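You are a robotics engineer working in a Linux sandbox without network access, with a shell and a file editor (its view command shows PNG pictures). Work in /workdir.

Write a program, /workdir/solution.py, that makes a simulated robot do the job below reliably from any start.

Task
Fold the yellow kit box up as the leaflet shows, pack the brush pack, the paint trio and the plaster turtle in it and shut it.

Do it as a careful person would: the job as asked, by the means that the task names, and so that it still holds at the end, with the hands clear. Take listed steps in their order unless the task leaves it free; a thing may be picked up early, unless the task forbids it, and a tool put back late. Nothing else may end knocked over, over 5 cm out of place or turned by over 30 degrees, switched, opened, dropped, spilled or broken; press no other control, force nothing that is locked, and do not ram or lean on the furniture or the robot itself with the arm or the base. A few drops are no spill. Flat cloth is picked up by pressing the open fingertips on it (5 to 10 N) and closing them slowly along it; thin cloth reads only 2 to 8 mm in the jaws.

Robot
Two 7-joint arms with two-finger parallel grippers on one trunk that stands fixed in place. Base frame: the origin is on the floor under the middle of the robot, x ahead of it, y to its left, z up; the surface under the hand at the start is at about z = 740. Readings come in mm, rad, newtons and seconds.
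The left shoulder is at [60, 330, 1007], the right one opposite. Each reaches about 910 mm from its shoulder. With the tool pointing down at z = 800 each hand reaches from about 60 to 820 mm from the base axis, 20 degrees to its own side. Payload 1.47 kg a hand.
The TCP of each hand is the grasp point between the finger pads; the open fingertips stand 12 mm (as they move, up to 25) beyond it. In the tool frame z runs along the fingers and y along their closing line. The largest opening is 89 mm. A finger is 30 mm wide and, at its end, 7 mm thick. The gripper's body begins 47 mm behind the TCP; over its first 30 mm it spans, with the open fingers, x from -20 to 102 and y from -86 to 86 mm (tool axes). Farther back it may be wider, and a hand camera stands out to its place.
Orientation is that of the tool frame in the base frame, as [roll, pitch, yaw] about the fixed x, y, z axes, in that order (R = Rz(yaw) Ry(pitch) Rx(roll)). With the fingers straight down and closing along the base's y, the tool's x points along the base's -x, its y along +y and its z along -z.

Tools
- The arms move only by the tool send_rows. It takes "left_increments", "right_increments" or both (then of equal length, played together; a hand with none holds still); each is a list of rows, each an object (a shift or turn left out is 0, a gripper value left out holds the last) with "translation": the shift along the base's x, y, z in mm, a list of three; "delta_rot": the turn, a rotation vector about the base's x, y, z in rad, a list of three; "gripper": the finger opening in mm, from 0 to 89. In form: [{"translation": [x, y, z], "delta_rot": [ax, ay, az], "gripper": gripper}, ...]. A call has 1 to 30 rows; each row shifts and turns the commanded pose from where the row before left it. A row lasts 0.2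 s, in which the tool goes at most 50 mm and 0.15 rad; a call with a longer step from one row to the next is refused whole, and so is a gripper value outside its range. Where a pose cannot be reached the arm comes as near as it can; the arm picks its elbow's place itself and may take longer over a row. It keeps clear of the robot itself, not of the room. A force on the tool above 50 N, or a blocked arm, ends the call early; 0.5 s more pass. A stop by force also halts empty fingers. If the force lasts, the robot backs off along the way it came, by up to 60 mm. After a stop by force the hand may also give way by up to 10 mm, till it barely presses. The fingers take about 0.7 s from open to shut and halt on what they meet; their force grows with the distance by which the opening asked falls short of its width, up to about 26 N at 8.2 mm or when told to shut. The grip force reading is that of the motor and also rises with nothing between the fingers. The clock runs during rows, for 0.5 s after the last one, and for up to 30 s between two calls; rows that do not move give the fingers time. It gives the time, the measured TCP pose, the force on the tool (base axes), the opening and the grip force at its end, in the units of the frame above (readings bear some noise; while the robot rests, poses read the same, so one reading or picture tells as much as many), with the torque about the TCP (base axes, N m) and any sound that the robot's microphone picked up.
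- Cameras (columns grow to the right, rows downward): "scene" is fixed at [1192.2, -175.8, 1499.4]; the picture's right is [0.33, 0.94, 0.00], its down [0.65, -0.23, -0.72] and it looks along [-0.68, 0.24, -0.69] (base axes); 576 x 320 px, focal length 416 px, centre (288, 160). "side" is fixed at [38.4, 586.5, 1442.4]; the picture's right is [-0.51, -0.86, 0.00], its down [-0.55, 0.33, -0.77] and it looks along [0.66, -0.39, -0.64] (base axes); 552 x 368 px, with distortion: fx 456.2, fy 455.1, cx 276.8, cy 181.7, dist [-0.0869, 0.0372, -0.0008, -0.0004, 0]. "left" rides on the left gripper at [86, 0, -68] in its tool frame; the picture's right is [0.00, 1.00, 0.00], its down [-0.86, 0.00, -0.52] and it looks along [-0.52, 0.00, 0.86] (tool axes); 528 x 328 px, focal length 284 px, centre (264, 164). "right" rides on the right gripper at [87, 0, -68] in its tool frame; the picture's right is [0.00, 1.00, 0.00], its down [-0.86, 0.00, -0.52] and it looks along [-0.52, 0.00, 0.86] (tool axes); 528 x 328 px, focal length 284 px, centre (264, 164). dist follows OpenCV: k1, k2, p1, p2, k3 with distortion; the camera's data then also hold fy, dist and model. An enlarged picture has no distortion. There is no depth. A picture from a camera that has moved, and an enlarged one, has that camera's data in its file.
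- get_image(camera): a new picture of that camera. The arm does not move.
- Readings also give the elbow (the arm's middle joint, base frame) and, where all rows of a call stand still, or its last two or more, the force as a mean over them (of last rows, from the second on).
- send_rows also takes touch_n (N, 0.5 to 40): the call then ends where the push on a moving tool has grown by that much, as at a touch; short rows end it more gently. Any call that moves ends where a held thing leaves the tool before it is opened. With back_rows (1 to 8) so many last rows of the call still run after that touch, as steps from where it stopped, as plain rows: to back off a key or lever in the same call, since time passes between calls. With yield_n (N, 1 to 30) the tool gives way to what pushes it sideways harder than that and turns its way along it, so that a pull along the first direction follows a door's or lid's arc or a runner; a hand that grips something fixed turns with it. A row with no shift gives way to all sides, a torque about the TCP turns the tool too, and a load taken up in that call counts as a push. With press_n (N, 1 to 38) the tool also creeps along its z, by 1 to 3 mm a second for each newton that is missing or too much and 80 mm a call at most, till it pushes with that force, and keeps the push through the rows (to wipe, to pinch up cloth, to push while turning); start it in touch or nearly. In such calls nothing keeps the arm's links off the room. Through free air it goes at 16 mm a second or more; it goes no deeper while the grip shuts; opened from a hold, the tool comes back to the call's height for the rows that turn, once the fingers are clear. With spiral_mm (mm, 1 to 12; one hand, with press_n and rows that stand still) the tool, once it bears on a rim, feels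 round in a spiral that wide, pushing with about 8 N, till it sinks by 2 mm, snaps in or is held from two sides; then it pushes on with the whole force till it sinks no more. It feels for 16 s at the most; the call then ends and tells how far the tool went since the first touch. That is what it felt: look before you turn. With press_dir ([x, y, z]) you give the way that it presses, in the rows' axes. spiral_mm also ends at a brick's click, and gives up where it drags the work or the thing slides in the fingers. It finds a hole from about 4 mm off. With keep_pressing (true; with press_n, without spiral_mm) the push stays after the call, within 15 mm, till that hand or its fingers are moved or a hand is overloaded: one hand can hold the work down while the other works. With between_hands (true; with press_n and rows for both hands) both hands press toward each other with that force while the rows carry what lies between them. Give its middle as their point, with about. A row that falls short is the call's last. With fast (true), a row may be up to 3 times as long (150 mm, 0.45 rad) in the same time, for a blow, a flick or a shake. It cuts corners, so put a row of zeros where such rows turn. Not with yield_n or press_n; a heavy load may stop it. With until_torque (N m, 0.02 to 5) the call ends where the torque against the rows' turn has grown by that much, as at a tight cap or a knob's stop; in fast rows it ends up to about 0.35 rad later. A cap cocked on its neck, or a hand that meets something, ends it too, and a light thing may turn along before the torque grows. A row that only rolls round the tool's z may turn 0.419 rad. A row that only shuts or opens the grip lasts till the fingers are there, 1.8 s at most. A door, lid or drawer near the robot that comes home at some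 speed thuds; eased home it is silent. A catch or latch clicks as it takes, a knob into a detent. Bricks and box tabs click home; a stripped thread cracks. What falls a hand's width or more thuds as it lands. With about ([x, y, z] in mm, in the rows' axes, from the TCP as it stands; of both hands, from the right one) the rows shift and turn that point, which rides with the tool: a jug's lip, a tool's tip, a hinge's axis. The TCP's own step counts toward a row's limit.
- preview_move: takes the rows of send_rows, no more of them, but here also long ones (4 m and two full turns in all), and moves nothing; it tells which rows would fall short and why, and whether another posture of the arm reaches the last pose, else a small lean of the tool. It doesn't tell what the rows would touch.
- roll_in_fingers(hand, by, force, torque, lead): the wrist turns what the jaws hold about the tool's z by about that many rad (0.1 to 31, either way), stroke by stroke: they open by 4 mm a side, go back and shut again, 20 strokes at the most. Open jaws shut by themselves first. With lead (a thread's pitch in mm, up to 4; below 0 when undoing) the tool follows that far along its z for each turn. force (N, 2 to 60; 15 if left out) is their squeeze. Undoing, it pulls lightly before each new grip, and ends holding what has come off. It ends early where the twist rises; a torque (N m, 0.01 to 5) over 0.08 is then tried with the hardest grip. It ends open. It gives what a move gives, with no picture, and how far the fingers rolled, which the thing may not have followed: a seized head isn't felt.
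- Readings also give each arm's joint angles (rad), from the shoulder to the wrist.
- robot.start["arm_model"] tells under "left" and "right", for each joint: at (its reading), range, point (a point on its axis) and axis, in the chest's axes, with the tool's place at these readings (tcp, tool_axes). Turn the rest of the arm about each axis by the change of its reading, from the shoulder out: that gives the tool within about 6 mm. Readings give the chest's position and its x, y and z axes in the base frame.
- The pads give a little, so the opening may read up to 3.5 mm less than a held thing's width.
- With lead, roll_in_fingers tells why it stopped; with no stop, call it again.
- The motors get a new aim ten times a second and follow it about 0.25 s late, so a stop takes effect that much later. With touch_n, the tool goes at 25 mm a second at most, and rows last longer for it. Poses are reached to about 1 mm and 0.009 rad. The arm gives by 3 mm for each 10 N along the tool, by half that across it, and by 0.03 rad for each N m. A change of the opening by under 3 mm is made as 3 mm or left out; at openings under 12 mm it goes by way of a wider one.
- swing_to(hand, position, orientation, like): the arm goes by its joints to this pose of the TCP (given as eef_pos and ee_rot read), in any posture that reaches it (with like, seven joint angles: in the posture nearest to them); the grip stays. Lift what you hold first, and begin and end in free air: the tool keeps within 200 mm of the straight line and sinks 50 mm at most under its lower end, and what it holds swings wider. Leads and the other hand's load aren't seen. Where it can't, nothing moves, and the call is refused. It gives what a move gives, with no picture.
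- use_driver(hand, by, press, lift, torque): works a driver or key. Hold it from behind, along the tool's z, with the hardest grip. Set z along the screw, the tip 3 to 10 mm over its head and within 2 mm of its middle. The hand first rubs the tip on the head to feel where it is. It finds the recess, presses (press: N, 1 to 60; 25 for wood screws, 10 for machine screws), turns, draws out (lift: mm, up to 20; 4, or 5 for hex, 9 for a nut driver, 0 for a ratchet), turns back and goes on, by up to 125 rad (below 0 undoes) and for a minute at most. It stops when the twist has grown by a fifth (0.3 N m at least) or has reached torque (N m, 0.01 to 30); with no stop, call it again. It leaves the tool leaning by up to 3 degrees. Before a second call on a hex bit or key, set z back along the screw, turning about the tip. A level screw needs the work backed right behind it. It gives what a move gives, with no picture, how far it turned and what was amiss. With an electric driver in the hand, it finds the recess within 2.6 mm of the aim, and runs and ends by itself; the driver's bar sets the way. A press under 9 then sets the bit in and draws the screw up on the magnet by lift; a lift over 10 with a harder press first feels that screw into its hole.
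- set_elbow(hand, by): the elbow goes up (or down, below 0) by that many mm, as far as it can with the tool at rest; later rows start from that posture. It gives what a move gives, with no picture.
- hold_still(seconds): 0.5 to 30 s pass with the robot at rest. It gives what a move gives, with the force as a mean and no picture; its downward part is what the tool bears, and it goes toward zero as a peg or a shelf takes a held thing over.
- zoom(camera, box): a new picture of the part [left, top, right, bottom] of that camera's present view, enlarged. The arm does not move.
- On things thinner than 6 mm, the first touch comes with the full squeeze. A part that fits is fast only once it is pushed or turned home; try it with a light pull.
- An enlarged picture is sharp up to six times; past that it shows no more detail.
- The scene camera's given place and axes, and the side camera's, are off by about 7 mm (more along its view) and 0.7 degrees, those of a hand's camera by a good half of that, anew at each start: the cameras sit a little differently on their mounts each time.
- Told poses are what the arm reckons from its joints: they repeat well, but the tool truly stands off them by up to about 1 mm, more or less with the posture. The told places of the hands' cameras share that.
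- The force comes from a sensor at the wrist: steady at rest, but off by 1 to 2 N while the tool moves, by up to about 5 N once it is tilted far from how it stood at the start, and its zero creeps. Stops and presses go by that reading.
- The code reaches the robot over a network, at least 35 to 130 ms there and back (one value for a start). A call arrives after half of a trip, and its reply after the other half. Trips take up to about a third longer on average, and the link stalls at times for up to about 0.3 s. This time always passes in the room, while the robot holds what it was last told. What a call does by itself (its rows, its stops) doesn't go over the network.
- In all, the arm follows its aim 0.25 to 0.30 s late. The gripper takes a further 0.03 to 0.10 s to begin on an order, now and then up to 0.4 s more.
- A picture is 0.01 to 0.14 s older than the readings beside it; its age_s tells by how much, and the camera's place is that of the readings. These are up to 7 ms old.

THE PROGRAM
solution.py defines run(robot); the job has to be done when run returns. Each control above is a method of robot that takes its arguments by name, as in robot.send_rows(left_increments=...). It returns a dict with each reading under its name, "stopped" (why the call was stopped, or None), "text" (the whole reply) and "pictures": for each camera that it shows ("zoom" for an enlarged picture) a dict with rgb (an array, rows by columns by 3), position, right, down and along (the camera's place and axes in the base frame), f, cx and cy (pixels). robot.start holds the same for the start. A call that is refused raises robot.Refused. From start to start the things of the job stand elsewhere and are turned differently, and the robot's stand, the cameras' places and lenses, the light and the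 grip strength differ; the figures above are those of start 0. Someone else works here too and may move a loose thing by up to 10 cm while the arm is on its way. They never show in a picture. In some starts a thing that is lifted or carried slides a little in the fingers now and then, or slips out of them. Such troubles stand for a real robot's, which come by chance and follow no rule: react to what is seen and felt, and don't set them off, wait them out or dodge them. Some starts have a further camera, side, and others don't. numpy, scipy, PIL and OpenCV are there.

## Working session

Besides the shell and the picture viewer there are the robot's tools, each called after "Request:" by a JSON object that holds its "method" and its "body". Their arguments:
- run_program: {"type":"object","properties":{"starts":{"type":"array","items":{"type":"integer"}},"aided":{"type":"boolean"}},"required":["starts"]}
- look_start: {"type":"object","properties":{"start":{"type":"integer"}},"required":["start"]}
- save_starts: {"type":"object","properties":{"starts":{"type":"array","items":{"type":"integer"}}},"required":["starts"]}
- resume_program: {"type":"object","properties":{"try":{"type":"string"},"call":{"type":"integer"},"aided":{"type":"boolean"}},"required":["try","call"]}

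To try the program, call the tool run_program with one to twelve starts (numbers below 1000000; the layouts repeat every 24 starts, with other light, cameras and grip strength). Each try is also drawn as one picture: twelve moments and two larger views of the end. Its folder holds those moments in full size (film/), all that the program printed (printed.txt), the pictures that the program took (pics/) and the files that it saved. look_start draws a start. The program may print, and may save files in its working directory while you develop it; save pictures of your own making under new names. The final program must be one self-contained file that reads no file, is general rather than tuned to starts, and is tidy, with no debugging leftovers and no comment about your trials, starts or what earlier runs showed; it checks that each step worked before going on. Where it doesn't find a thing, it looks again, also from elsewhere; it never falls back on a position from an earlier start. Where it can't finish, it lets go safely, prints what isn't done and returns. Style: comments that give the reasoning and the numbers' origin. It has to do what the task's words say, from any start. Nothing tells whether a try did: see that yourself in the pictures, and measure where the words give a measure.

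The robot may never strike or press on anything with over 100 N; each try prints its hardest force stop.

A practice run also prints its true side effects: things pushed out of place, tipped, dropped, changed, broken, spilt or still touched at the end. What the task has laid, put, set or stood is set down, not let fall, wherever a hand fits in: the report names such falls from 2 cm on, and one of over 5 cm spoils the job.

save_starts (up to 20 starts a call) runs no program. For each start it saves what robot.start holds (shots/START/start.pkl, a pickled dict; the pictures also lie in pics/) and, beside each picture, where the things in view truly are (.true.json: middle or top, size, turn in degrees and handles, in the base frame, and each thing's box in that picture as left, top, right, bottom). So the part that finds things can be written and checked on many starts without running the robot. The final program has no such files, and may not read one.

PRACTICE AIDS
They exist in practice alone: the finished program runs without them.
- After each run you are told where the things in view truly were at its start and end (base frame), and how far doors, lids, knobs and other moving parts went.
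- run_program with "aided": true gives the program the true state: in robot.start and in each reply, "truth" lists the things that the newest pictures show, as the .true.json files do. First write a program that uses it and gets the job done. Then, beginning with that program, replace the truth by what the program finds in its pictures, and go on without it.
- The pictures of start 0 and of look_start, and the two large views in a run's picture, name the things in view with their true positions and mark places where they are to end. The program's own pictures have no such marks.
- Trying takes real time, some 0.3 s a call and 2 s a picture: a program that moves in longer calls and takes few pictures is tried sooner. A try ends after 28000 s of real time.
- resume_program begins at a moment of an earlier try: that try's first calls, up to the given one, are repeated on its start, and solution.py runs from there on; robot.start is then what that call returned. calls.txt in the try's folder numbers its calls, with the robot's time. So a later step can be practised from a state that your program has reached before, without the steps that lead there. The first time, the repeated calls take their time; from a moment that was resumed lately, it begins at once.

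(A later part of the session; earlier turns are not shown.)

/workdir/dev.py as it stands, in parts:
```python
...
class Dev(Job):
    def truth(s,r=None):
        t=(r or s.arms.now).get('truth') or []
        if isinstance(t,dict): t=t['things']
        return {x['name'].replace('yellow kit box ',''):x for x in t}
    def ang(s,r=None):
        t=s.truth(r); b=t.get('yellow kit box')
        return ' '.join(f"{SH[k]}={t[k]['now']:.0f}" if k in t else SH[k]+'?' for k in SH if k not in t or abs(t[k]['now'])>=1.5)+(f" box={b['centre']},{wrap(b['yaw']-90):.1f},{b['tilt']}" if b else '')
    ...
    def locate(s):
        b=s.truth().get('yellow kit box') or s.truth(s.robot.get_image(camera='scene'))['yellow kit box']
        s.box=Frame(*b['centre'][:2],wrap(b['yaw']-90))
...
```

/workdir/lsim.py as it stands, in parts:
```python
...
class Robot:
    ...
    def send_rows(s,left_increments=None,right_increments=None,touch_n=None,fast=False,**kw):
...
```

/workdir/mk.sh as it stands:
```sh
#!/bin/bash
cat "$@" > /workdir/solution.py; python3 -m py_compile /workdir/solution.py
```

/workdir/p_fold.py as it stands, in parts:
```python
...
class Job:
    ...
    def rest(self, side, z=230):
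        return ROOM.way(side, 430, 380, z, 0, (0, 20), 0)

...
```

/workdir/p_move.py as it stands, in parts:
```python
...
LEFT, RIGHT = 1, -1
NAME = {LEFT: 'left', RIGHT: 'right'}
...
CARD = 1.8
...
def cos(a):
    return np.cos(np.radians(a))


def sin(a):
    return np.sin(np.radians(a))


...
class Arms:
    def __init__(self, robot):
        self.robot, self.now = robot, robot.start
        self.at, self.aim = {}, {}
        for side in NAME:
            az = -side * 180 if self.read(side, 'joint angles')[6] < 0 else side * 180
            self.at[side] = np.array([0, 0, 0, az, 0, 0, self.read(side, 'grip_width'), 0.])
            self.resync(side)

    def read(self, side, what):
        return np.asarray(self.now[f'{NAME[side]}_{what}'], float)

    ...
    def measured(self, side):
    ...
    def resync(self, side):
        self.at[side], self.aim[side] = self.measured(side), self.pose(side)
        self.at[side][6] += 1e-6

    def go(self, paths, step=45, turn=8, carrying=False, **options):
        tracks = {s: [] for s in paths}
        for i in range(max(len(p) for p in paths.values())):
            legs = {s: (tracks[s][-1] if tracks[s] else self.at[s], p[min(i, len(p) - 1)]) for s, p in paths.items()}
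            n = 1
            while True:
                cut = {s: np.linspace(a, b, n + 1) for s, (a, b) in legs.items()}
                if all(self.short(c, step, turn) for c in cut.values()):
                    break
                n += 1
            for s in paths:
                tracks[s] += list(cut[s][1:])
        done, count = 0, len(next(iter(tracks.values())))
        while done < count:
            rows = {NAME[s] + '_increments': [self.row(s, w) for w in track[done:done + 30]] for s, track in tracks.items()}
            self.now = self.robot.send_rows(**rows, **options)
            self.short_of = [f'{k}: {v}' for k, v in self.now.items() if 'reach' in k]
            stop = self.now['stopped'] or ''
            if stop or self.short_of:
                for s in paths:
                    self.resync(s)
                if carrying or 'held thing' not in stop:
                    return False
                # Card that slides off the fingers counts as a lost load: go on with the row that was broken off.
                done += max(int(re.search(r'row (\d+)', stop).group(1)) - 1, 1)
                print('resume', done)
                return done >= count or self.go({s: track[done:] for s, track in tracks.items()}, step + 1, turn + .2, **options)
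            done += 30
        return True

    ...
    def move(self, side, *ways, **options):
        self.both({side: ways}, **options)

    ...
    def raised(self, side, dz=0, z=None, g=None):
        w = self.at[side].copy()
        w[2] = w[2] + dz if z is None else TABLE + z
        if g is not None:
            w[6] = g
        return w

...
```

View /workdir/v/a.png

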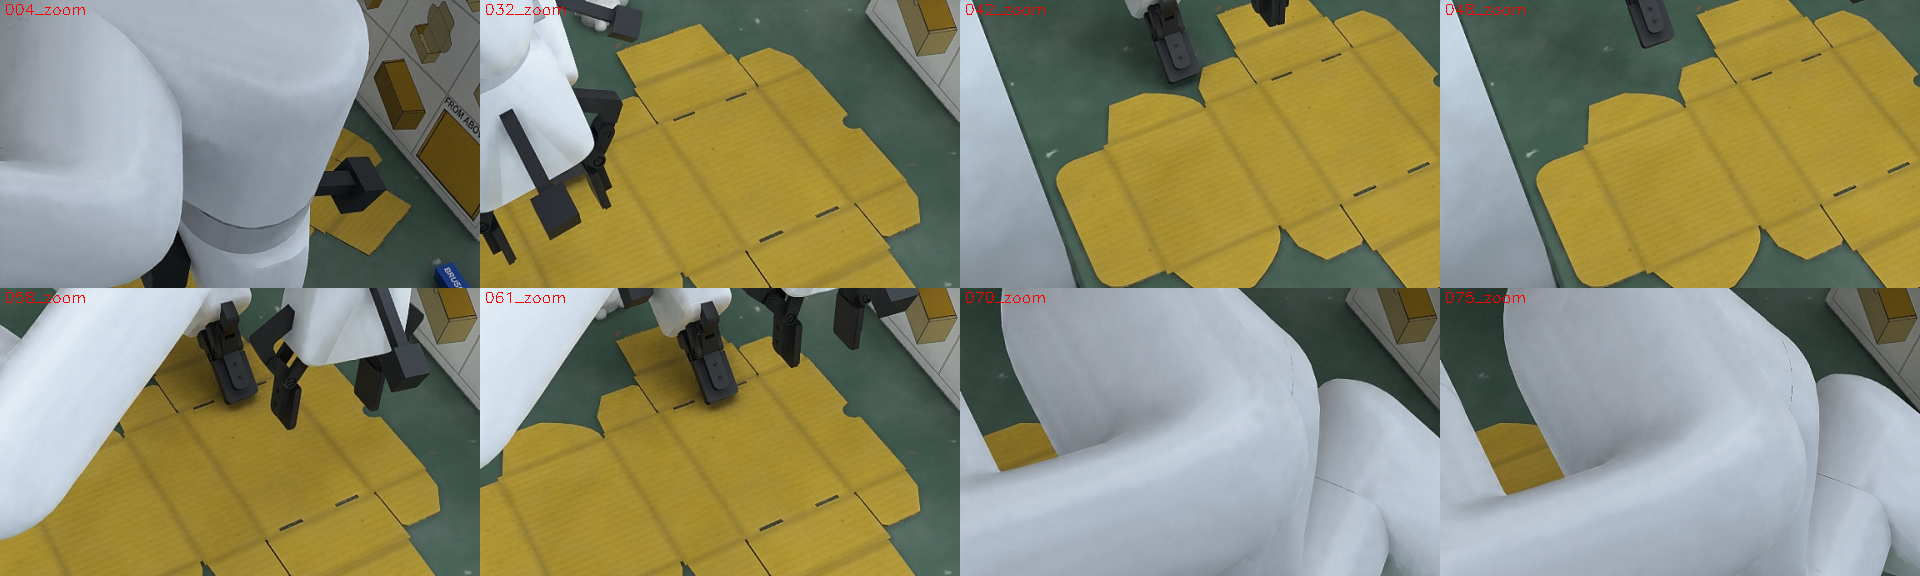

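```bash
cd /workdir && ls -t *.py | head -30; cat runs/011_start0/printed.txt | cut -c1-220 | head -60; cat e6.py
```

```text
solution.py
t1.py
e7.py
p_fold.py
p_move.py
lsim.py
e8.py
dev.py
t2.py
lr.py
e6.py
e5.py
e4.py
e3.py
e2.py
sheet.py
e1.py
lib.py
ortho.py
tl.py
left [573.2  67.7 742.1] [-8.3  4.  20.3]
press [426.7  71.6 740.8] [ 0.  -0.2  1.9]
-107.49186437903477 [-2.6  0.3  2.9]
-104.13469728113392 [-4.8  0.3 -1.1] [-3.8  2.1 18.6] F=12 box=[542.0, 90.0, 741.0],-95.0,0
STOP None ["right hand out of reach, approached as far as the arm can: row 5 (row 5: the arm would meet the robot's body; short by 3.0 mm and 0.0 rad)"]
[-0.2 -0.2 -0.2] [-2.8  1.7 18.3] F=6 box=[542.0, 90.0, 741.0],-95.0,0
rel F=6 box=[542.0, 90.0, 741.0],-95.0,0
pos [428.1  70.4 740.8] [ 0.  -0.2  0.5]
-107.15814367250823 [-2.  -0.1  2.7]
-104.15212842968346 [-4.8  0.7 -0.3] [-2.5  1.5 17.8] F=19 box=[542.0, 90.0, 741.0],-95.0,0
STOP None ['right hand out of reach, approached as far as the arm can: row 5 (row 5: the arm would meet the other arm; short by 4.0 mm and 0.0 rad)']
[-5.7 -0.1  0.8] [-2.5  1.6 17.7] F=37 box=[542.0, 90.0, 741.0],-95.0,0
rel F=13 box=[542.0, 90.0, 741.0],-95.0,0
45 [-2.7  1.4 -0.2] F=45 box=[542.0, 90.0, 741.0],-95.0,0 -> F=19 box=[542.0, 90.0, 741.0],-95.0,0
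STOP None ['right hand out of reach, approached as far as the arm can: row 5 (row 5: the arm would meet the other arm; short by 5.0 mm and 0.0 rad)']
60 [-2.5  1.3 -0.4] F=46 box=[542.0, 90.0, 741.0],-95.0,0 -> STOP None ['right hand out of reach, approached as far as the arm can: row 1 (row 1: the arm would meet the other arm; short by 10.0 mm and 0.0 rad)']
F=46 box=[542.0, 89.0, 741.0],-95.0,0
STOP None ['right hand out of reach, approached as far as the arm can: row 3 (row 3: the arm would meet the other arm; short by 6.0 mm and 0.0 rad)']
75 [-6.7 -2.2  3.2] F=39 box=[543.0, 89.0, 741.0],-95.0,0 -> STOP None ['right hand out of reach, approached as far as the arm can: row 1 (row 1: the arm would meet the other arm; short by 13.0 mm and 0.017 rad)']
F=39 box=[543.0, 89.0, 741.0],-95.0,0
STOP None ['right hand out of reach, approached as far as the arm can: row 3 (row 3: the arm would meet the other arm; short by 3.0 mm and 0.0 rad)']
90 [-5.2 -0.2  2.4] F=46 box=[543.0, 90.0, 741.0],-95.0,0 -> STOP None ['right hand out of reach, approached as far as the arm can: row 2 (row 2: the arm would meet the other arm; short by 5.0 mm and 0.0 rad)']
F=71 box=[546.0, 90.0, 741.0],-95.0,0
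STOP None ['right hand out of reach, approached as far as the arm can: row 2 (row 2: the arm would meet the other arm; short by 4.0 mm and 0.0 rad)']
105 [-14.   -0.8   1.1] F=71 box=[545.0, 90.0, 741.0],-95.0,0 -> STOP None ['right hand out of reach, approached as far as the arm can: row 1 (row 1: the arm would meet the other arm; short by 14.0 mm and 0.0 rad)']
F=71 box=[545.0, 90.0, 741.0],-95.0,0
STOP None ['right hand out of reach, approached as far as the arm can: row 3 (row 3: the arm would meet the other arm; short by 12.0 mm and 0.0 rad)']
120 [-14.   -2.1   2.9] F=70 box=[545.0, 90.0, 741.0],-95.0,0 -> STOP None ['right hand out of reach, approached as far as the arm can: row 1 (row 1: the arm would meet the other arm; short by 19.0 mm and 0.0 rad)']
F=70 box=[545.0, 90.0, 741.0],-95.0,0
STOP None ['right hand out of reach, approached as far as the arm can: row 3 (row 3: the arm would meet the other arm; short by 16.0 mm and 0.0 rad)']
135 [-14.9  -3.4   3.2] F=70 box=[546.0, 90.0, 741.0],-95.0,0 -> STOP None ['right hand out of reach, approached as far as the arm can: row 1 (row 1: the arm would meet the other arm; short by 16.0 mm and 0.0 rad)']
F=70 box=[546.0, 90.0, 741.0],-95.0,0
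F=70 box=[546.0, 91.0, 741.0],-95.0,0
def run(robot):
    b=Bot(robot); Z=A([0,0,-1.])
    a=rad(-5); v=A([np.cos(a),np.sin(a),0]); u=A([v[1],-v[0],0]); c=A([539.4,91,740]); k=A([0,0,1.])
    P=lambda U,V,z: c+U*u+V*v+z*k
    RL=ori(Z*np.cos(.3)-v*np.sin(.3),-u); zl=RL.apply([0,0,1]); t=24
    b.path(left=[(b.cmd['left'][0]+k*25,b.cmd['left'][1]),(P(20,35,25)-zl*t,RL)])
    b.path(left=[(P(20,35,-3)-zl*t,RL)],step=6); print('left',b.pose('left')[0]+zl*t,b.F('left'))
    g=50
    for name,al,N in (('press',3,6),('pos',3,0),('press',7,6),('press',3,10)):
        al=rad(al)
        R=ori(Z*np.cos(al)+v*np.sin(al),-u)
        zr=R.apply([0,0,1]); yr=R.apply([0,1,0]); s=np.sign(yr@v)
        off=zr*tipz(g)-s*yr*g/2   # pad edge of the near finger from the TCP
        c=A(b.truth()['yellow kit box']['centre'])*[1,1,0]+[0,0,740]
        b.path(right=[(P(30,-112,30)-off,R,g),(P(30,-112,10)-off,R,g)])
        b.path(right=[(P(30,-112,6.5*np.sin(al)-.3)-off,R,g)],step=5); print(name,b.pose('right')[0]+off,b.F('right'))
        b.path(right=[(P(30,-106,6.5*np.sin(al)-.3)-off,R,g)],step=3); print((b.pose('right')[0]+off-c)@v,b.F('right'))
        p0=b.cmd['right'][0]
        if name=='press':
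            W=[(p0+v*55.5*(1-np.cos(rad(th)))+k*55.5*np.sin(rad(th)),R) for th in (0,0,1,3,6,9,12,15)]
            b.path(right=W,press_n=N,press_dir=v.tolist()); b.cmd['right']=(b.pose('right')[0],R)
        else:
            W=[(p0+v*55.5*(1-np.cos(rad(th)))+k*55.5*np.sin(rad(th))+v*(1+th*.2),R) for th in (0,1,3,6,9,12,15)]
            b.path(right=W)
        print((b.pose('right')[0]+off-c)@v,b.F('right'),b.F('left'),b.ang())
        if b.truth()['front wall']['now']>9:
            p0=b.cmd['right'][0]-v*55.5*(1-np.cos(rad(15)))-k*55.5*np.sin(rad(15))
            W=[(p0+v*55.5*(1-np.cos(rad(th)))+k*55.5*np.sin(rad(th))+v*(0 if N else (th-15)*.1),R) for th in (18,22,26,30,35,40,45)]
            b.path(right=W,**(dict(press_n=N,press_dir=v.tolist()) if N else {})); b.cmd['right']=(b.pose('right')[0],R)
            print(b.F('right'),b.F('left'),b.ang())
        b.path(right=[(b.cmd['right'][0]-v*25,R)],step=20); print('rel',b.ang())
        if b.truth()['front wall']['now']>9: break
    else: return
    for th in (45,60,75,90,105,120,135):
        cur=b.truth()['front wall']['now']; c=A(b.truth()['yellow kit box']['centre'])*[1,1,0]+[0,0,740]
        def Q(th,r=45):
            if th<=90: return P(30,-52-55.5*np.cos(rad(th))-1.5,max(55.5*np.sin(rad(th))-10,1.5))-off
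            return P(30,-52-r*np.cos(rad(th))-1.5,r*np.sin(rad(th)))-off
        b.path(right=[(Q(max(cur-8,0))-v*6,R)]+[(Q(x),R) for x in np.linspace(cur,th,5)],step=20)
        print(th,b.F('right'),b.ang(),end=' -> ')
        b.path(right=[(Q(x)-v*3,R) for x in np.linspace(th,max(th-70,5),4)],step=20); print(b.ang())
    b.r=robot.hold_still(seconds=4); print(b.ang())
```

```bash
cd /workdir && sed -n 1,36p runs/017_start17/calls.txt | cut -c1-150
```

```text
1 3.3 s swing_to
2 6.3 s swing_to
3 6.4 s zoom
4 10.2 s send_rows
5 11.2 s send_rows
6 13.4 s send_rows
7 14.8 s send_rows
8 16.3 s send_rows
9 17.3 s send_rows
10 19.5 s send_rows
11 21.6 s send_rows
12 23.2 s send_rows
13 24.2 s send_rows
14 26.4 s send_rows
15 27.9 s send_rows
16 30.9 s send_rows
17 32.3 s send_rows
18 33.5 s send_rows
19 34.6 s send_rows
20 38.8 s send_rows
21 40.0 s send_rows
22 41.7 s send_rows
23 43.7 s send_rows
24 46.3 s send_rows
25 46.4 s zoom
26 48.6 s send_rows
27 50.0 s send_rows
28 52.3 s send_rows
29 53.2 s send_rows
30 54.0 s send_rows
31 55.0 s send_rows
32 59.5 s send_rows
33 59.6 s zoom
34 61.4 s send_rows
35 62.7 s send_rows
36 63.5 s send_rows
```

```bash
cd /workdir && python3 - <<'E'
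s=open('p_move.py').read()
s=s.replace("""                for s in paths:
                    self.resync(s)
                if carrying""","""                for s in NAME if stop else paths:
                    self.resync(s)
                if carrying""")
open('p_move.py','w').write(s)
E
cat > e9.py <<'E'
def main(j,a):
    j.locate(); b=j.box
    def hold(s,X,Y,lean,n=18):
        z=CARD+6.5*sin(lean)
        a.move(s,b.way(s,X,Y+20,100,0,(0,lean)),b.way(s,X,Y,z+10,0,(0,lean)))
        a.move(s,b.way(s,X,Y,z-4,0,(0,lean)),step=8); f=a.read(s,'wrist_force')
        a.now=j.robot.send_rows(**{NAME[s]+'_increments':[{}]*4},press_n=n,press_dir=[0,0,-1],keep_pressing=True)
        print('hold',f,a.read(s,'wrist_force'),a.measured(s)[:3]-a.at[s][:3],a.now['text'][:200].replace('\n','|'))
    def unhold(s):
        a.now=j.robot.send_rows(**{NAME[s]+'_increments':[{'translation':[0,0,25]}]}); a.resync(s); print('unhold z',a.at[s][2]-740); a.move(s,a.raised(s,z=100))
    def trial(s,way,L,name,lean,g,low,pre,bias=.1,rows=(0,1.5,3,6,9,12,15),rot=0):
        o=way(0,0,0,g)[:3]; u=way(1,0,0,g)[:3]-o
        def st():
            d=a.measured(s)[:3]-o; f=a.read(s,'wrist_force'); return np.array([d@u-L,d[2],f@u,f[2]])
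        a.move(s,way(L+5,14,lean,g)); a.resync(s)
        a.move(s,way(L+5,low,lean,g),step=8); s0=st()
        a.move(s,way(L-3,low,lean,g),step=4); s1=st()
        r0=s1[0]+L-pre
        ok=a.go({s:[way((r0-bias*t)*cos(t),r0*sin(t)+low*max(0,1-t/3),lean-rot*t,g) for t in rows]},carrying=True); s2=st()
        t=j.truth(); print(name,dict(lean=lean,g=g,low=low,pre=pre,bias=bias),s0,s1,s2,'ANG',t.get(name,{}).get('now'),'H',a.read(-s,'wrist_force')[2].round(1),'' if ok else a.now['stopped'])
        a.move(s,way(L+8,18,lean,g))
    s=RIGHT
    a.move(s,j.rest(s)); hold(LEFT,-140,60,40)
    way=lambda r,z,lean,g: b.way(s,-209.6-r,30,z,90,(-lean,0),g,-1)
    a.move(s,way(56,90,3,50))
    for p in [(3,50,0,2,.2),(3,50,-1,1,.1),(3,50,.6,2,.1),(0,76,.5,2,.1),(7,50,.5,2,.1),(3,50,0,3.5,.1),(1.2,76,-2,3.5,.1)]: trial(s,way,50.8,'tuck flap',*p)
    a.move(s,way(56,120,3,50)); unhold(LEFT)
    j.locate(); b=j.box; print(b.xy,b.yaw)
    a.move(s,j.rest(s,150))
    hold(LEFT,5,70,45)
    way=lambda r,z,lean,g: b.way(s,0,151.7+r,z,0,(0,lean),g,-1)
    a.move(s,way(60,90,3,50))
    nm='left inner wall'
    for p in [(3,50,0,2,.2),(3,50,.6,2,.1),(1.2,76,-2,3.5,.1)]: 
        trial(s,way,53.3,nm,*p); print(j.ang())
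    a.move(s,way(60,90,3,50))
    way=lambda r,z,lean,g: b.way(s,52+r,35,z,90,(lean,0),g,1)
    a.move(s,way(60,90,3,50))
    for p in [(3,50,0,2,.2),(3,50,.6,2,.1),(1.2,76,-2,3.5,.1)]: trial(s,way,55.7,'front wall',*p)
    a.move(s,way(60,90,3,50)); unhold(LEFT)
E
./mk.sh p_move.py p_fold.py dev.py e9.py
```

```text
(no output)
```

Request:
{"method": "resume_program", "body": {"try": "017_start17", "call": 15, "aided": true}}

```text
start 17: the program ran to its end; ended at 39 s after 3 calls; force stops 0; side effects: none; picture: runs/018_start17/film.png
truly, at the start (base frame, mm): yellow kit box middle [646.0, -32.0, 741.0], turned 113.0 degrees; brush pack middle [734.0, -356.0, 748.0], turned -97.0 degrees; yellow kit box inside top [643.0, -33.0, 742.0], turned 113.0 degrees; paint trio middle [621.0, -321.0, 749.0], turned 135.0 degrees; plaster turtle middle [585.0, 272.0, 749.0], turned 16.0 degrees; yellow kit box right inner wall middle [577.0, 133.0, 741.0], turned to 0.0 degrees (shut 90.0, open 0.0); yellow kit box left lid wing middle [539.0, -189.0, 741.0], turned to 0.0 degrees (shut 90.0, open 0.0); yellow kit box tuck flap middle [430.0, -123.0, 741.0], turned to -0.0 degrees (shut 90.0, open 0.0); yellow kit box right back ear middle [531.0, 40.0, 741.0], turned to 0.0 degrees (shut 90.0, open 0.0); yellow kit box right lid wing middle [459.0, 1.0, 741.0], turned to 0.0 degrees (shut 90.0, open 0.0); yellow kit box right wall top middle [588.0, 106.0, 741.0], turned to 0.0 degrees (shut 90.0, open 0.0); yellow kit box lid middle [500.0, -94.0, 741.0], turned to -0.0 degrees (shut 90.0, open 0.0); yellow kit box right outer wall middle [600.0, 78.0, 741.0], turned to -0.0 degrees (shut 90.0, open 0.0); yellow kit box left back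 ear middle [618.0, -164.0, 741.0], turned to 0.0 degrees (shut 90.0, open 0.0); yellow kit box back wall middle [573.0, -63.0, 741.0], turned to -0.0 degrees (shut 90.0, open 0.0); yellow kit box right front ear middle [675.0, 101.0, 741.0], turned to -0.0 degrees (shut 90.0, open 0.0)
truly, at the end (base frame, mm): yellow kit box middle [621.0, -2.0, 741.0], turned 92.0 degrees; brush pack middle [734.0, -356.0, 748.0], turned -97.0 degrees; yellow kit box inside top [617.0, -2.0, 742.0], turned 92.0 degrees; paint trio middle [621.0, -321.0, 749.0], turned 135.0 degrees; plaster turtle middle [585.0, 272.0, 749.0], turned 16.0 degrees; yellow kit box right back ear middle [540.0, 107.0, 741.0], turned to 0.0 degrees (shut 90.0, open 0.0); yellow kit box right lid wing middle [458.0, 97.0, 741.0], turned to 0.0 degrees (shut 90.0, open 0.0); yellow kit box right outer wall middle [618.0, 117.0, 741.0], turned to -0.0 degrees (shut 90.0, open 0.0); yellow kit box right wall top middle [617.0, 148.0, 741.0], turned to 0.5 degrees (shut 90.0, open 0.0); yellow kit box back wall middle [541.0, -4.0, 741.0], turned to -0.0 degrees (shut 90.0, open 0.0); yellow kit box right inner wall middle [616.0, 177.0, 741.0], turned to -0.0 degrees (shut 90.0, open 0.0); yellow kit box lid middle [462.0, -6.0, 741.0], turned to 0.0 degrees (shut 90.0, open 0.0); yellow kit box right front ear middle [696.0, 112.0, 741.0], turned to 0.0 degrees (shut 90.0, open 0.0); yellow kit box tuck flap middle [387.0, -8.0, 741.0], turned to -0.0 degrees (shut 90.0, open 0.0); yellow kit box front wall middle [701.0, 1.0, 741.0], turned to 0.1 degrees (shut 90.0, open 0.0); yellow kit box left back ear middle [546.0, -115.0, 741.0], turned to 0.1 degrees (shut 90.0, open 0.0)
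truly, parts that move: yellow kit box right inner wall turns from 90 (shut) to 0 (open) degrees: 0 at the start, 0 to 0 on the way, -0 at the end; yellow kit box left lid wing turns from 90 (shut) to 0 (open) degrees: 0 at the start, 0 to 0 on the way, 0 at the end; yellow kit box tuck flap turns from 90 (shut) to 0 (open) degrees: -0 at the start, -0 to -0 on the way, -0 at the end; yellow kit box right back ear turns from 90 (shut) to 0 (open) degrees: 0 at the start, 0 to 0 on the way, 0 at the end; yellow kit box right lid wing turns from 90 (shut) to 0 (open) degrees: 0 at the start, 0 to 0 on the way, 0 at the end; yellow kit box right wall top turns from 90 (shut) to 0 (open) degrees: 0 at the start, 0 to 0.5 on the way, 0.5 at the end; yellow kit box lid turns from 90 (shut) to 0 (open) degrees: -0 at the start, -0 to -0 on the way, 0 at the end; yellow kit box right outer wall turns from 90 (shut) to 0 (open) degrees: -0 at the start, -0 to -0 on the way, -0 at the end
ERR ['main:377', 'hold:359', 'move:149', 'both:153'] Trouble("a move was cut short (['left hand out of reach, approached as far as the arm can: row 1 (row 1: joint 2, 7 at its end (1 is at the shoulder); short by 3.0 mm and 0.14 rad)'])")
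```

```bash
cd /workdir && python3 - <<'E'
s=open('p_move.py').read()
s=s.replace("""            az = -side * 180 if self.read(side, 'joint angles')[6] < 0 else side * 180
            self.at[side] = np.array([0, 0, 0, az, 0, 0,""","""            self.at[side] = np.array([0, 0, 0, side * 45, 0, 0,""")
open('p_move.py','w').write(s)
E
./mk.sh p_move.py p_fold.py dev.py e9.py
```

```text
(no output)
```

Request:
{"method": "resume_program", "body": {"try": "017_start17", "call": 15, "aided": true}}

```text
start 17: the program ran to its end; ended at 121 s after 65 calls; force stops 0; side effects: kit box is still touched; picture: runs/019_start17/film.png
truly, at the start (base frame, mm): yellow kit box middle [646.0, -32.0, 741.0], turned 113.0 degrees; brush pack middle [734.0, -356.0, 748.0], turned -97.0 degrees; yellow kit box inside top [643.0, -33.0, 742.0], turned 113.0 degrees; paint trio middle [621.0, -321.0, 749.0], turned 135.0 degrees; plaster turtle middle [585.0, 272.0, 749.0], turned 16.0 degrees; yellow kit box right inner wall middle [577.0, 133.0, 741.0], turned to 0.0 degrees (shut 90.0, open 0.0); yellow kit box left lid wing middle [539.0, -189.0, 741.0], turned to 0.0 degrees (shut 90.0, open 0.0); yellow kit box tuck flap middle [430.0, -123.0, 741.0], turned to -0.0 degrees (shut 90.0, open 0.0); yellow kit box right back ear middle [531.0, 40.0, 741.0], turned to 0.0 degrees (shut 90.0, open 0.0); yellow kit box right lid wing middle [459.0, 1.0, 741.0], turned to 0.0 degrees (shut 90.0, open 0.0); yellow kit box right wall top middle [588.0, 106.0, 741.0], turned to 0.0 degrees (shut 90.0, open 0.0); yellow kit box lid middle [500.0, -94.0, 741.0], turned to -0.0 degrees (shut 90.0, open 0.0); yellow kit box right outer wall middle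 [600.0, 78.0, 741.0], turned to -0.0 degrees (shut 90.0, open 0.0); yellow kit box left back ear middle [618.0, -164.0, 741.0], turned to 0.0 degrees (shut 90.0, open 0.0); yellow kit box back wall middle [573.0, -63.0, 741.0], turned to -0.0 degrees (shut 90.0, open 0.0); yellow kit box right front ear middle [675.0, 101.0, 741.0], turned to -0.0 degrees (shut 90.0, open 0.0)
truly, at the end (base frame, mm): yellow kit box middle [625.0, -3.0, 741.0], turned 91.0 degrees; brush pack middle [734.0, -356.0, 748.0], turned -97.0 degrees; yellow kit box inside top [621.0, -3.0, 742.0], turned 91.0 degrees; paint trio middle [621.0, -321.0, 749.0], turned 135.0 degrees; plaster turtle middle [585.0, 272.0, 749.0], turned 16.0 degrees; yellow kit box right outer wall middle [622.0, 116.0, 741.0], turned to 0.0 degrees (shut 90.0, open 0.0); yellow kit box right wall top middle [622.0, 146.0, 741.0], turned to 0.4 degrees (shut 90.0, open 0.0); yellow kit box right front ear middle [701.0, 110.0, 741.0], turned to 0.0 degrees (shut 90.0, open 0.0); yellow kit box right back ear middle [544.0, 106.0, 741.0], turned to 0.3 degrees (shut 90.0, open 0.0); yellow kit box right inner wall middle [621.0, 176.0, 741.0], turned to -0.0 degrees (shut 90.0, open 0.0); yellow kit box front wall middle [705.0, -1.0, 741.0], turned to 0.1 degrees (shut 90.0, open 0.0); yellow kit box back wall middle [545.0, -5.0, 741.0], turned to 0.0 degrees (shut 90.0, open 0.0); yellow kit box left front ear middle [706.0, -112.0, 741.0], turned to 0.0 degrees (shut 90.0, open 0.0); yellow kit box left outer wall middle [628.0, -122.0, 741.0], turned to -0.0 degrees (shut 90.0, open 0.0); yellow kit box right lid wing middle [463.0, 96.0, 741.0], turned to 0.5 degrees (shut 90.0, open 0.0); yellow kit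 box left wall top middle [629.0, -152.0, 741.0], turned to 0.0 degrees (shut 90.0, open 0.0)
truly, parts that move: yellow kit box right inner wall turns from 90 (shut) to 0 (open) degrees: 0 at the start, 0 to 0 on the way, -0 at the end; yellow kit box left lid wing turns from 90 (shut) to 0 (open) degrees: 0 at the start, 0 to 0.1 on the way, 0.1 at the end; yellow kit box tuck flap turns from 90 (shut) to 0 (open) degrees: -0 at the start, -0 to 0.2 on the way, 0.1 at the end; yellow kit box right back ear turns from 90 (shut) to 0 (open) degrees: 0 at the start, 0 to 0.3 on the way, 0.3 at the end; yellow kit box right lid wing turns from 90 (shut) to 0 (open) degrees: 0 at the start, 0 to 0.6 on the way, 0.5 at the end; yellow kit box right wall top turns from 90 (shut) to 0 (open) degrees: 0 at the start, 0 to 0.5 on the way, 0.4 at the end; yellow kit box lid turns from 90 (shut) to 0 (open) degrees: -0 at the start, -0 to 0.1 on the way, -0 at the end; yellow kit box right outer wall turns from 90 (shut) to 0 (open) degrees: -0 at the start, -0 to -0 on the way, 0 at the end
hold [-1.5  1.2  6.3] [-6.1  3.3 18.2] [-0.2 -1.   2.7] t: 34.6|left_eef_pos: [478.3, 67.9, 763.3]|left_ee_rot: [2.438, 0.0, 0.03]|left_wrist_force: [-6.1, 3.3, 18.2]|left_mean force: [-5.68, 3.22, 16.78]|left_still pressing with: 18|left_wrist_torque: [-0
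tuck flap {'lean': 3, 'g': 50, 'low': 0, 'pre': 2, 'bias': 0.2} [5.  0.6 0.5 3.1] [-1.5  1.   2.9  3.6] [-7.6 11.8 -0.1 -0.4] ANG 0.1 H 17.4 
tuck flap {'lean': 3, 'g': 50, 'low': -1, 'pre': 1, 'bias': 0.1} [5.1 0.8 1.  5.7] [-1.3  0.5  4.1  5.6] [-5.2 13.2  0.2 -0.4] ANG 0.1 H 16.9 
tuck flap {'lean': 3, 'g': 50, 'low': 0.6, 'pre': 2, 'bias': 0.1} [ 4.9  1.  -0.1  0.2] [-2.8  2.1  2.2  3.2] [-8.3 12.2  0.2 -0.2] ANG 0.1 H 17.0 
tuck flap {'lean': 0, 'g': 76, 'low': 0.5, 'pre': 2, 'bias': 0.1} [ 4.9  2.  -0.1  3.6] [-2.2  1.7  2.5  4.3] [-7.8 12.2 -0.1 -0.3] ANG 0.1 H 17.6 
tuck flap {'lean': 7, 'g': 50, 'low': 0.5, 'pre': 2, 'bias': 0.1} [4.7 1.  0.3 2.4] [-2.2  1.6  2.3  3.3] [-7.5 12.5  0.1  0. ] ANG 0.1 H 17.9 
tuck flap {'lean': 3, 'g': 50, 'low': 0, 'pre': 3.5, 'bias': 0.1} [4.4 0.7 0.1 2.8] [-2.5  1.4  3.3  4.9] [-9.9 10.8  0.1 -0.3] ANG 0.1 H 18.6 
tuck flap {'lean': 1.2, 'g': 76, 'low': -2, 'pre': 3.5, 'bias': 0.1} [4.4 0.4 1.3 6.5] [-1.4  0.4  3.2  5.2] [-8.  12.3 -0.3 -0.2] ANG 0.1 H 18.5 
unhold z 20.770993634914362
[622.  -2.] 2.0
hold [-0.6  0.6  4.8] [-6.1  2.6 18.3] [ 2.3 -1.   3.7] t: 92.3|left_eef_pos: [626.3, 84.6, 763.2]|left_ee_rot: [2.348, -0.002, 0.031]|left_wrist_force: [-6.1, 2.6, 18.3]|left_mean force: [-5.26, 2.18, 15.54]|left_still pressing with: 18|left_wrist_torque:
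left inner wall {'lean': 3, 'g': 50, 'low': 0, 'pre': 2, 'bias': 0.2} [ 5.4  1.1 -0.2  1.3] [-1.   2.2  3.1  4.2] [-6.5 12.9  0.4 -0.1] ANG -0.0 H 17.8 
B? Lid? LW? RW? Tk? box=[625.0, -3.0, 741.0],1.0,0
left inner wall {'lean': 3, 'g': 50, 'low': 0.6, 'pre': 2, 'bias': 0.1} [5.4 1.  0.2 0.9] [-2.   2.6  2.8  3.7] [-6.8 12.   0.2  0. ] ANG -0.0 H 17.3 
B? Lid? LW? RW? Tk? box=[625.0, -3.0, 741.0],1.0,0
left inner wall {'lean': 1.2, 'g': 76, 'low': -2, 'pre': 3.5, 'bias': 0.1} [ 5.   0.6 -0.1  3.9] [0.8 2.  4.2 6.7] [-5.7 13.2  0.2  0.1] ANG -0.0 H 18.6 
B? Lid? LW? RW? Tk? box=[625.0, -3.0, 741.0],1.0,0
ERR ['main:391', 'move:148', 'both:152'] Trouble("a move was cut short (['right hand out of reach, approached as far as the arm can: row 12 (row 12: the arm is stretched; short by 13.0 mm and 0.087 rad)'])")
```

```bash
cd /workdir && cat > e9.py <<'E'
def main(j,a):
    j.locate(); b=j.box
    def hold(s,X,Y,lean,n=18):
        z=CARD+6.5*sin(lean)
        a.move(s,b.way(s,X,Y+20,100,0,(0,lean)),b.way(s,X,Y,z+10,0,(0,lean)))
        a.move(s,b.way(s,X,Y,z-4,0,(0,lean)),step=8); f=a.read(s,'wrist_force')
        a.now=j.robot.send_rows(**{NAME[s]+'_increments':[{}]*4},press_n=n,press_dir=[0,0,-1],keep_pressing=True)
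    def trial(s,way,L,name,lean,tilt,g,press,mode,rows=(0,1.5,3,6,9,12,15)):
        W=lambda r,z: way(r,z+13*sin(abs(tilt)),lean,tilt,g)
        o=W(0,0)[:3]; u=W(1,0)[:3]-o
        def st():
            d=a.measured(s)[:3]-o; f=a.read(s,'wrist_force')-f0; return np.array([d@u-L,d[2],f@u,f[2]])
        a.move(s,W(L+4,14)); a.resync(s); f0=a.read(s,'wrist_force')
        a.move(s,W(L+4,-2),step=8); s0=st(); low=s0[1]-press/2.4
        print(name,dict(lean=lean,tilt=tilt,g=g,press=press,mode=mode),s0)
        out=[]
        for r in (2,1,0,-1,-2,-3,-4,-5):
            a.move(s,W(L+r,low)); s1=st(); out.append(s1)
            if s1[2]-.6*s1[3]>mode or s1[1]>s0[1]+1.2: break
        print('    ',*out)
        r0=L+r
        ok=a.go({s:[W((r0-.1*t)*cos(t),r0*sin(t)+low+min(t,3)/3*press/2.4) for t in rows]},carrying=True); s2=st()
        t=j.truth(); print('    ',s2,'ANG',t.get(name,{}).get('now'),'H',a.read(-s,'wrist_force')[2].round(1),'' if ok else a.now['stopped'])
        a.move(s,W(L+8,18))
    s=RIGHT
    a.move(s,j.rest(s)); hold(LEFT,5,70,45); j.locate(); b=j.box; print(b.xy,b.yaw)
    way=lambda r,z,lean,tilt,g: b.way(s,0,151.7+r,z,0,(-tilt,lean),g,-1)
    a.move(s,way(60,90,3,0,50))
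    nm='left inner wall'
    for p in [(1.6,0,89,1,2),(1.6,0,89,6,3),(1.6,12,89,1,2),(1.6,25,89,1,2),(1.6,25,89,1,5),(1.6,42,89,1,3),(5,30,89,1,3)]: trial(s,way,53.3,nm,*p)
    way=lambda r,z,lean,tilt,g: b.way(s,0,151.7+r+6.5,z,0,(-tilt,lean),g,0)
    for p in [(-3,0,0,1,3),(-3,25,0,1,3),(-12,25,0,1,3)]: trial(s,way,53.3,nm,*p)
    print(j.ang())
    a.move(s,way(60,90,3,0,50))
E
./mk.sh p_move.py p_fold.py dev.py e9.py
```

```text
(no output)
```

Request:
{"method": "resume_program", "body": {"try": "017_start17", "call": 15, "aided": true}}

```text
start 17: the program ran to its end; ended at 140 s after 106 calls; force stops 0; side effects: kit box is still touched; picture: runs/020_start17/film.png
truly, at the start (base frame, mm): yellow kit box middle [646.0, -32.0, 741.0], turned 113.0 degrees; brush pack middle [734.0, -356.0, 748.0], turned -97.0 degrees; yellow kit box inside top [643.0, -33.0, 742.0], turned 113.0 degrees; paint trio middle [621.0, -321.0, 749.0], turned 135.0 degrees; plaster turtle middle [585.0, 272.0, 749.0], turned 16.0 degrees; yellow kit box right inner wall middle [577.0, 133.0, 741.0], turned to 0.0 degrees (shut 90.0, open 0.0); yellow kit box left lid wing middle [539.0, -189.0, 741.0], turned to 0.0 degrees (shut 90.0, open 0.0); yellow kit box tuck flap middle [430.0, -123.0, 741.0], turned to -0.0 degrees (shut 90.0, open 0.0); yellow kit box right back ear middle [531.0, 40.0, 741.0], turned to 0.0 degrees (shut 90.0, open 0.0); yellow kit box right lid wing middle [459.0, 1.0, 741.0], turned to 0.0 degrees (shut 90.0, open 0.0); yellow kit box right wall top middle [588.0, 106.0, 741.0], turned to 0.0 degrees (shut 90.0, open 0.0); yellow kit box lid middle [500.0, -94.0, 741.0], turned to -0.0 degrees (shut 90.0,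 open 0.0); yellow kit box right outer wall middle [600.0, 78.0, 741.0], turned to -0.0 degrees (shut 90.0, open 0.0); yellow kit box left back ear middle [618.0, -164.0, 741.0], turned to 0.0 degrees (shut 90.0, open 0.0); yellow kit box back wall middle [573.0, -63.0, 741.0], turned to -0.0 degrees (shut 90.0, open 0.0); yellow kit box right front ear middle [675.0, 101.0, 741.0], turned to -0.0 degrees (shut 90.0, open 0.0)
truly, at the end (base frame, mm): yellow kit box middle [624.0, -2.0, 741.0], turned 91.0 degrees; brush pack middle [734.0, -356.0, 748.0], turned -97.0 degrees; yellow kit box inside top [620.0, -2.0, 742.0], turned 91.0 degrees; paint trio middle [621.0, -321.0, 749.0], turned 135.0 degrees; plaster turtle middle [585.0, 272.0, 749.0], turned 16.0 degrees; yellow kit box right outer wall middle [622.0, 117.0, 741.0], turned to 0.0 degrees (shut 90.0, open 0.0); yellow kit box right wall top middle [622.0, 147.0, 741.0], turned to 0.4 degrees (shut 90.0, open 0.0); yellow kit box right front ear middle [701.0, 110.0, 741.0], turned to 0.0 degrees (shut 90.0, open 0.0); yellow kit box right back ear middle [544.0, 108.0, 741.0], turned to 0.0 degrees (shut 90.0, open 0.0); yellow kit box right inner wall middle [621.0, 177.0, 741.0], turned to -0.0 degrees (shut 90.0, open 0.0); yellow kit box front wall middle [703.0, -1.0, 741.0], turned to 0.1 degrees (shut 90.0, open 0.0); yellow kit box left inner wall middle [626.0, -181.0, 742.0], turned to 0.7 degrees (shut 90.0, open 0.0); yellow kit box back wall middle [543.0, -3.0, 741.0], turned to 0.0 degrees (shut 90.0, open 0.0); yellow kit box left wall top middle [625.0, -151.0, 741.0], turned to 0.6 degrees (shut 90.0, open 0.0); yellow kit box left outer wall middle [625.0, -121.0, 741.0], turned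 to 0.1 degrees (shut 90.0, open 0.0); yellow kit box right lid wing middle [462.0, 100.0, 741.0], turned to 0.0 degrees (shut 90.0, open 0.0)
truly, parts that move: yellow kit box right inner wall turns from 90 (shut) to 0 (open) degrees: 0 at the start, 0 to 0 on the way, -0 at the end; yellow kit box left lid wing turns from 90 (shut) to 0 (open) degrees: 0 at the start, 0 to 0 on the way, 0 at the end; yellow kit box tuck flap turns from 90 (shut) to 0 (open) degrees: -0 at the start, -0 to -0 on the way, -0 at the end; yellow kit box right back ear turns from 90 (shut) to 0 (open) degrees: 0 at the start, 0 to 0 on the way, 0 at the end; yellow kit box right lid wing turns from 90 (shut) to 0 (open) degrees: 0 at the start, 0 to 0 on the way, 0 at the end; yellow kit box right wall top turns from 90 (shut) to 0 (open) degrees: 0 at the start, 0 to 0.5 on the way, 0.4 at the end; yellow kit box lid turns from 90 (shut) to 0 (open) degrees: -0 at the start, -0 to -0 on the way, -0 at the end; yellow kit box right outer wall turns from 90 (shut) to 0 (open) degrees: -0 at the start, -0 to -0 on the way, 0 at the end
ess': 1, 'mode': 2} [4.7 0.7 0.7 4.2]
     [2.2 0.9 1.  1.4] [1.9 0.9 1.5 1.9] [1.1 0.8 1.9 2. ] [1.  0.8 4.  2.1]
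     [-4.  13.8  0.5 -0.3] ANG -0.0 H 16.9 
left inner wall {'lean': 1.6, 'tilt': 0, 'g': 89, 'press': 6, 'mode': 3} [4.4 0.4 0.5 4.3]
     [3.3 0.8 1.7 4.7] [3.  0.8 2.7 5.7] [2.9 0.7 3.1 5.2] [1.9 0.9 2.8 5. ] [1.5 0.9 2.7 5.3] [0.6 1.  3.8 5.8] [-0.   1.6  4.   5.6]
     [-6.7 13.1 -0.1  0.2] ANG -0.0 H 18.4 
left inner wall {'lean': 1.6, 'tilt': 12, 'g': 89, 'press': 1, 'mode': 2} [4.3 1.1 1.9 5.4]
     [2.6 1.2 1.9 2.2] [1.5 1.3 1.9 2.5] [1.1 1.3 2.8 2.6] [1.  1.3 4.5 2.4]
     [-0.7 13.9  5.3  0.5] ANG 6.7 H 17.9 
left inner wall {'lean': 1.6, 'tilt': 25, 'g': 89, 'press': 1, 'mode': 2} [4.  1.5 0.  4.4]
     [2.4 1.6 0.4 1.7] [2.  1.5 1.4 2. ] [0.9 1.5 2.5 2. ] [0.9 1.6 3.3 2.1]
     [-0.9 14.2  4.4  0.2] ANG 7.1 H 17.5 
left inner wall {'lean': 1.6, 'tilt': 25, 'g': 89, 'press': 1, 'mode': 5} [4.2 1.3 0.6 5.9]
     [2.8 1.4 1.2 1.8] [1.3 1.4 1.6 1.8] [1.1 1.3 2.1 2.5] [1.  1.4 3.5 3.1] [1.  1.4 4.7 3. ] [1.  1.3 6.1 3.7] [0.9 1.3 6.6 3.1] [0.9 1.3 7.2 3.9]
     [-1.  12.9  8.5  0.7] ANG 6.8 H 17.1 
left inner wall {'lean': 1.6, 'tilt': 42, 'g': 89, 'press': 1, 'mode': 3} [ 4.   1.8 -0.6  6.4]
     [2.4 2.  0.8 2.1] [1.  1.8 0.3 2. ] [1.  1.8 1.1 2.6] [0.6 1.9 2.2 2.7] [0.6 1.8 3.4 2.9] [0.5 1.8 5.2 3. ]
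     [-1.  12.9  5.6  0. ] ANG 6.5 H 17.1 
left inner wall {'lean': 5, 'tilt': 30, 'g': 89, 'press': 1, 'mode': 3} [3.7 1.4 1.2 4. ]
     [1.6 2.1 0.7 0.9] [1.4 2.1 1.3 1.6] [0.4 2.3 2.2 0.2] [0.4 2.1 3.5 1.7] [0.3 2.2 4.9 0.6]
     [-1.8 15.6  6.2  0.5] ANG 7.7 H 17.0 
left inner wall {'lean': -3, 'tilt': 0, 'g': 0, 'press': 1, 'mode': 3} [3.8 0.7 0.3 6. ]
     [2.2 1.  1.2 2.1] [1.5 0.9 1.5 2.3] [1.2 0.9 2.5 1.8] [1.1 0.7 3.3 2.5] [1.  0.7 4.3 3.4] [0.9 0.7 4.7 2.4]
     [-1.1 12.6  5.9  1. ] ANG 6.8 H 16.7 
left inner wall {'lean': -3, 'tilt': 25, 'g': 0, 'press': 1, 'mode': 3} [4.2 1.3 0.1 6.3]
     [3.6 1.3 1.2 2.1] [1.9 1.4 1.5 2.5] [1.3 1.4 1.9 2.6] [0.2 1.4 2.4 3.4] [0.2 1.4 3.3 2.8] [0.1 1.4 3.3 3. ] [0.1 1.4 4.2 3.9] [-0.1  1.3  5.8  3.4]
     [-2.  11.8  7.1  1.2] ANG 6.3 H 18.4 
left inner wall {'lean': -12, 'tilt': 25, 'g': 0, 'press': 1, 'mode': 3} [4.2 1.8 0.8 7.4]
     [2.6 2.  1.1 2.3] [2.1 2.  1.6 2.4] [0.7 1.9 1.6 2.5] [0.  2.  1.7 3. ] [-0.1  2.   3.2  2.8] [-0.1  2.   3.1  2.9] [-0.2  2.   4.4  2.7] [-0.3  2.   5.6  3.3]
     [-2.  12.7  7.   1.4] ANG 6.7 H 19.0 
LFe? Lid? LW? RW? Tk? box=[624.0, -2.0, 741.0],1.0,0
```

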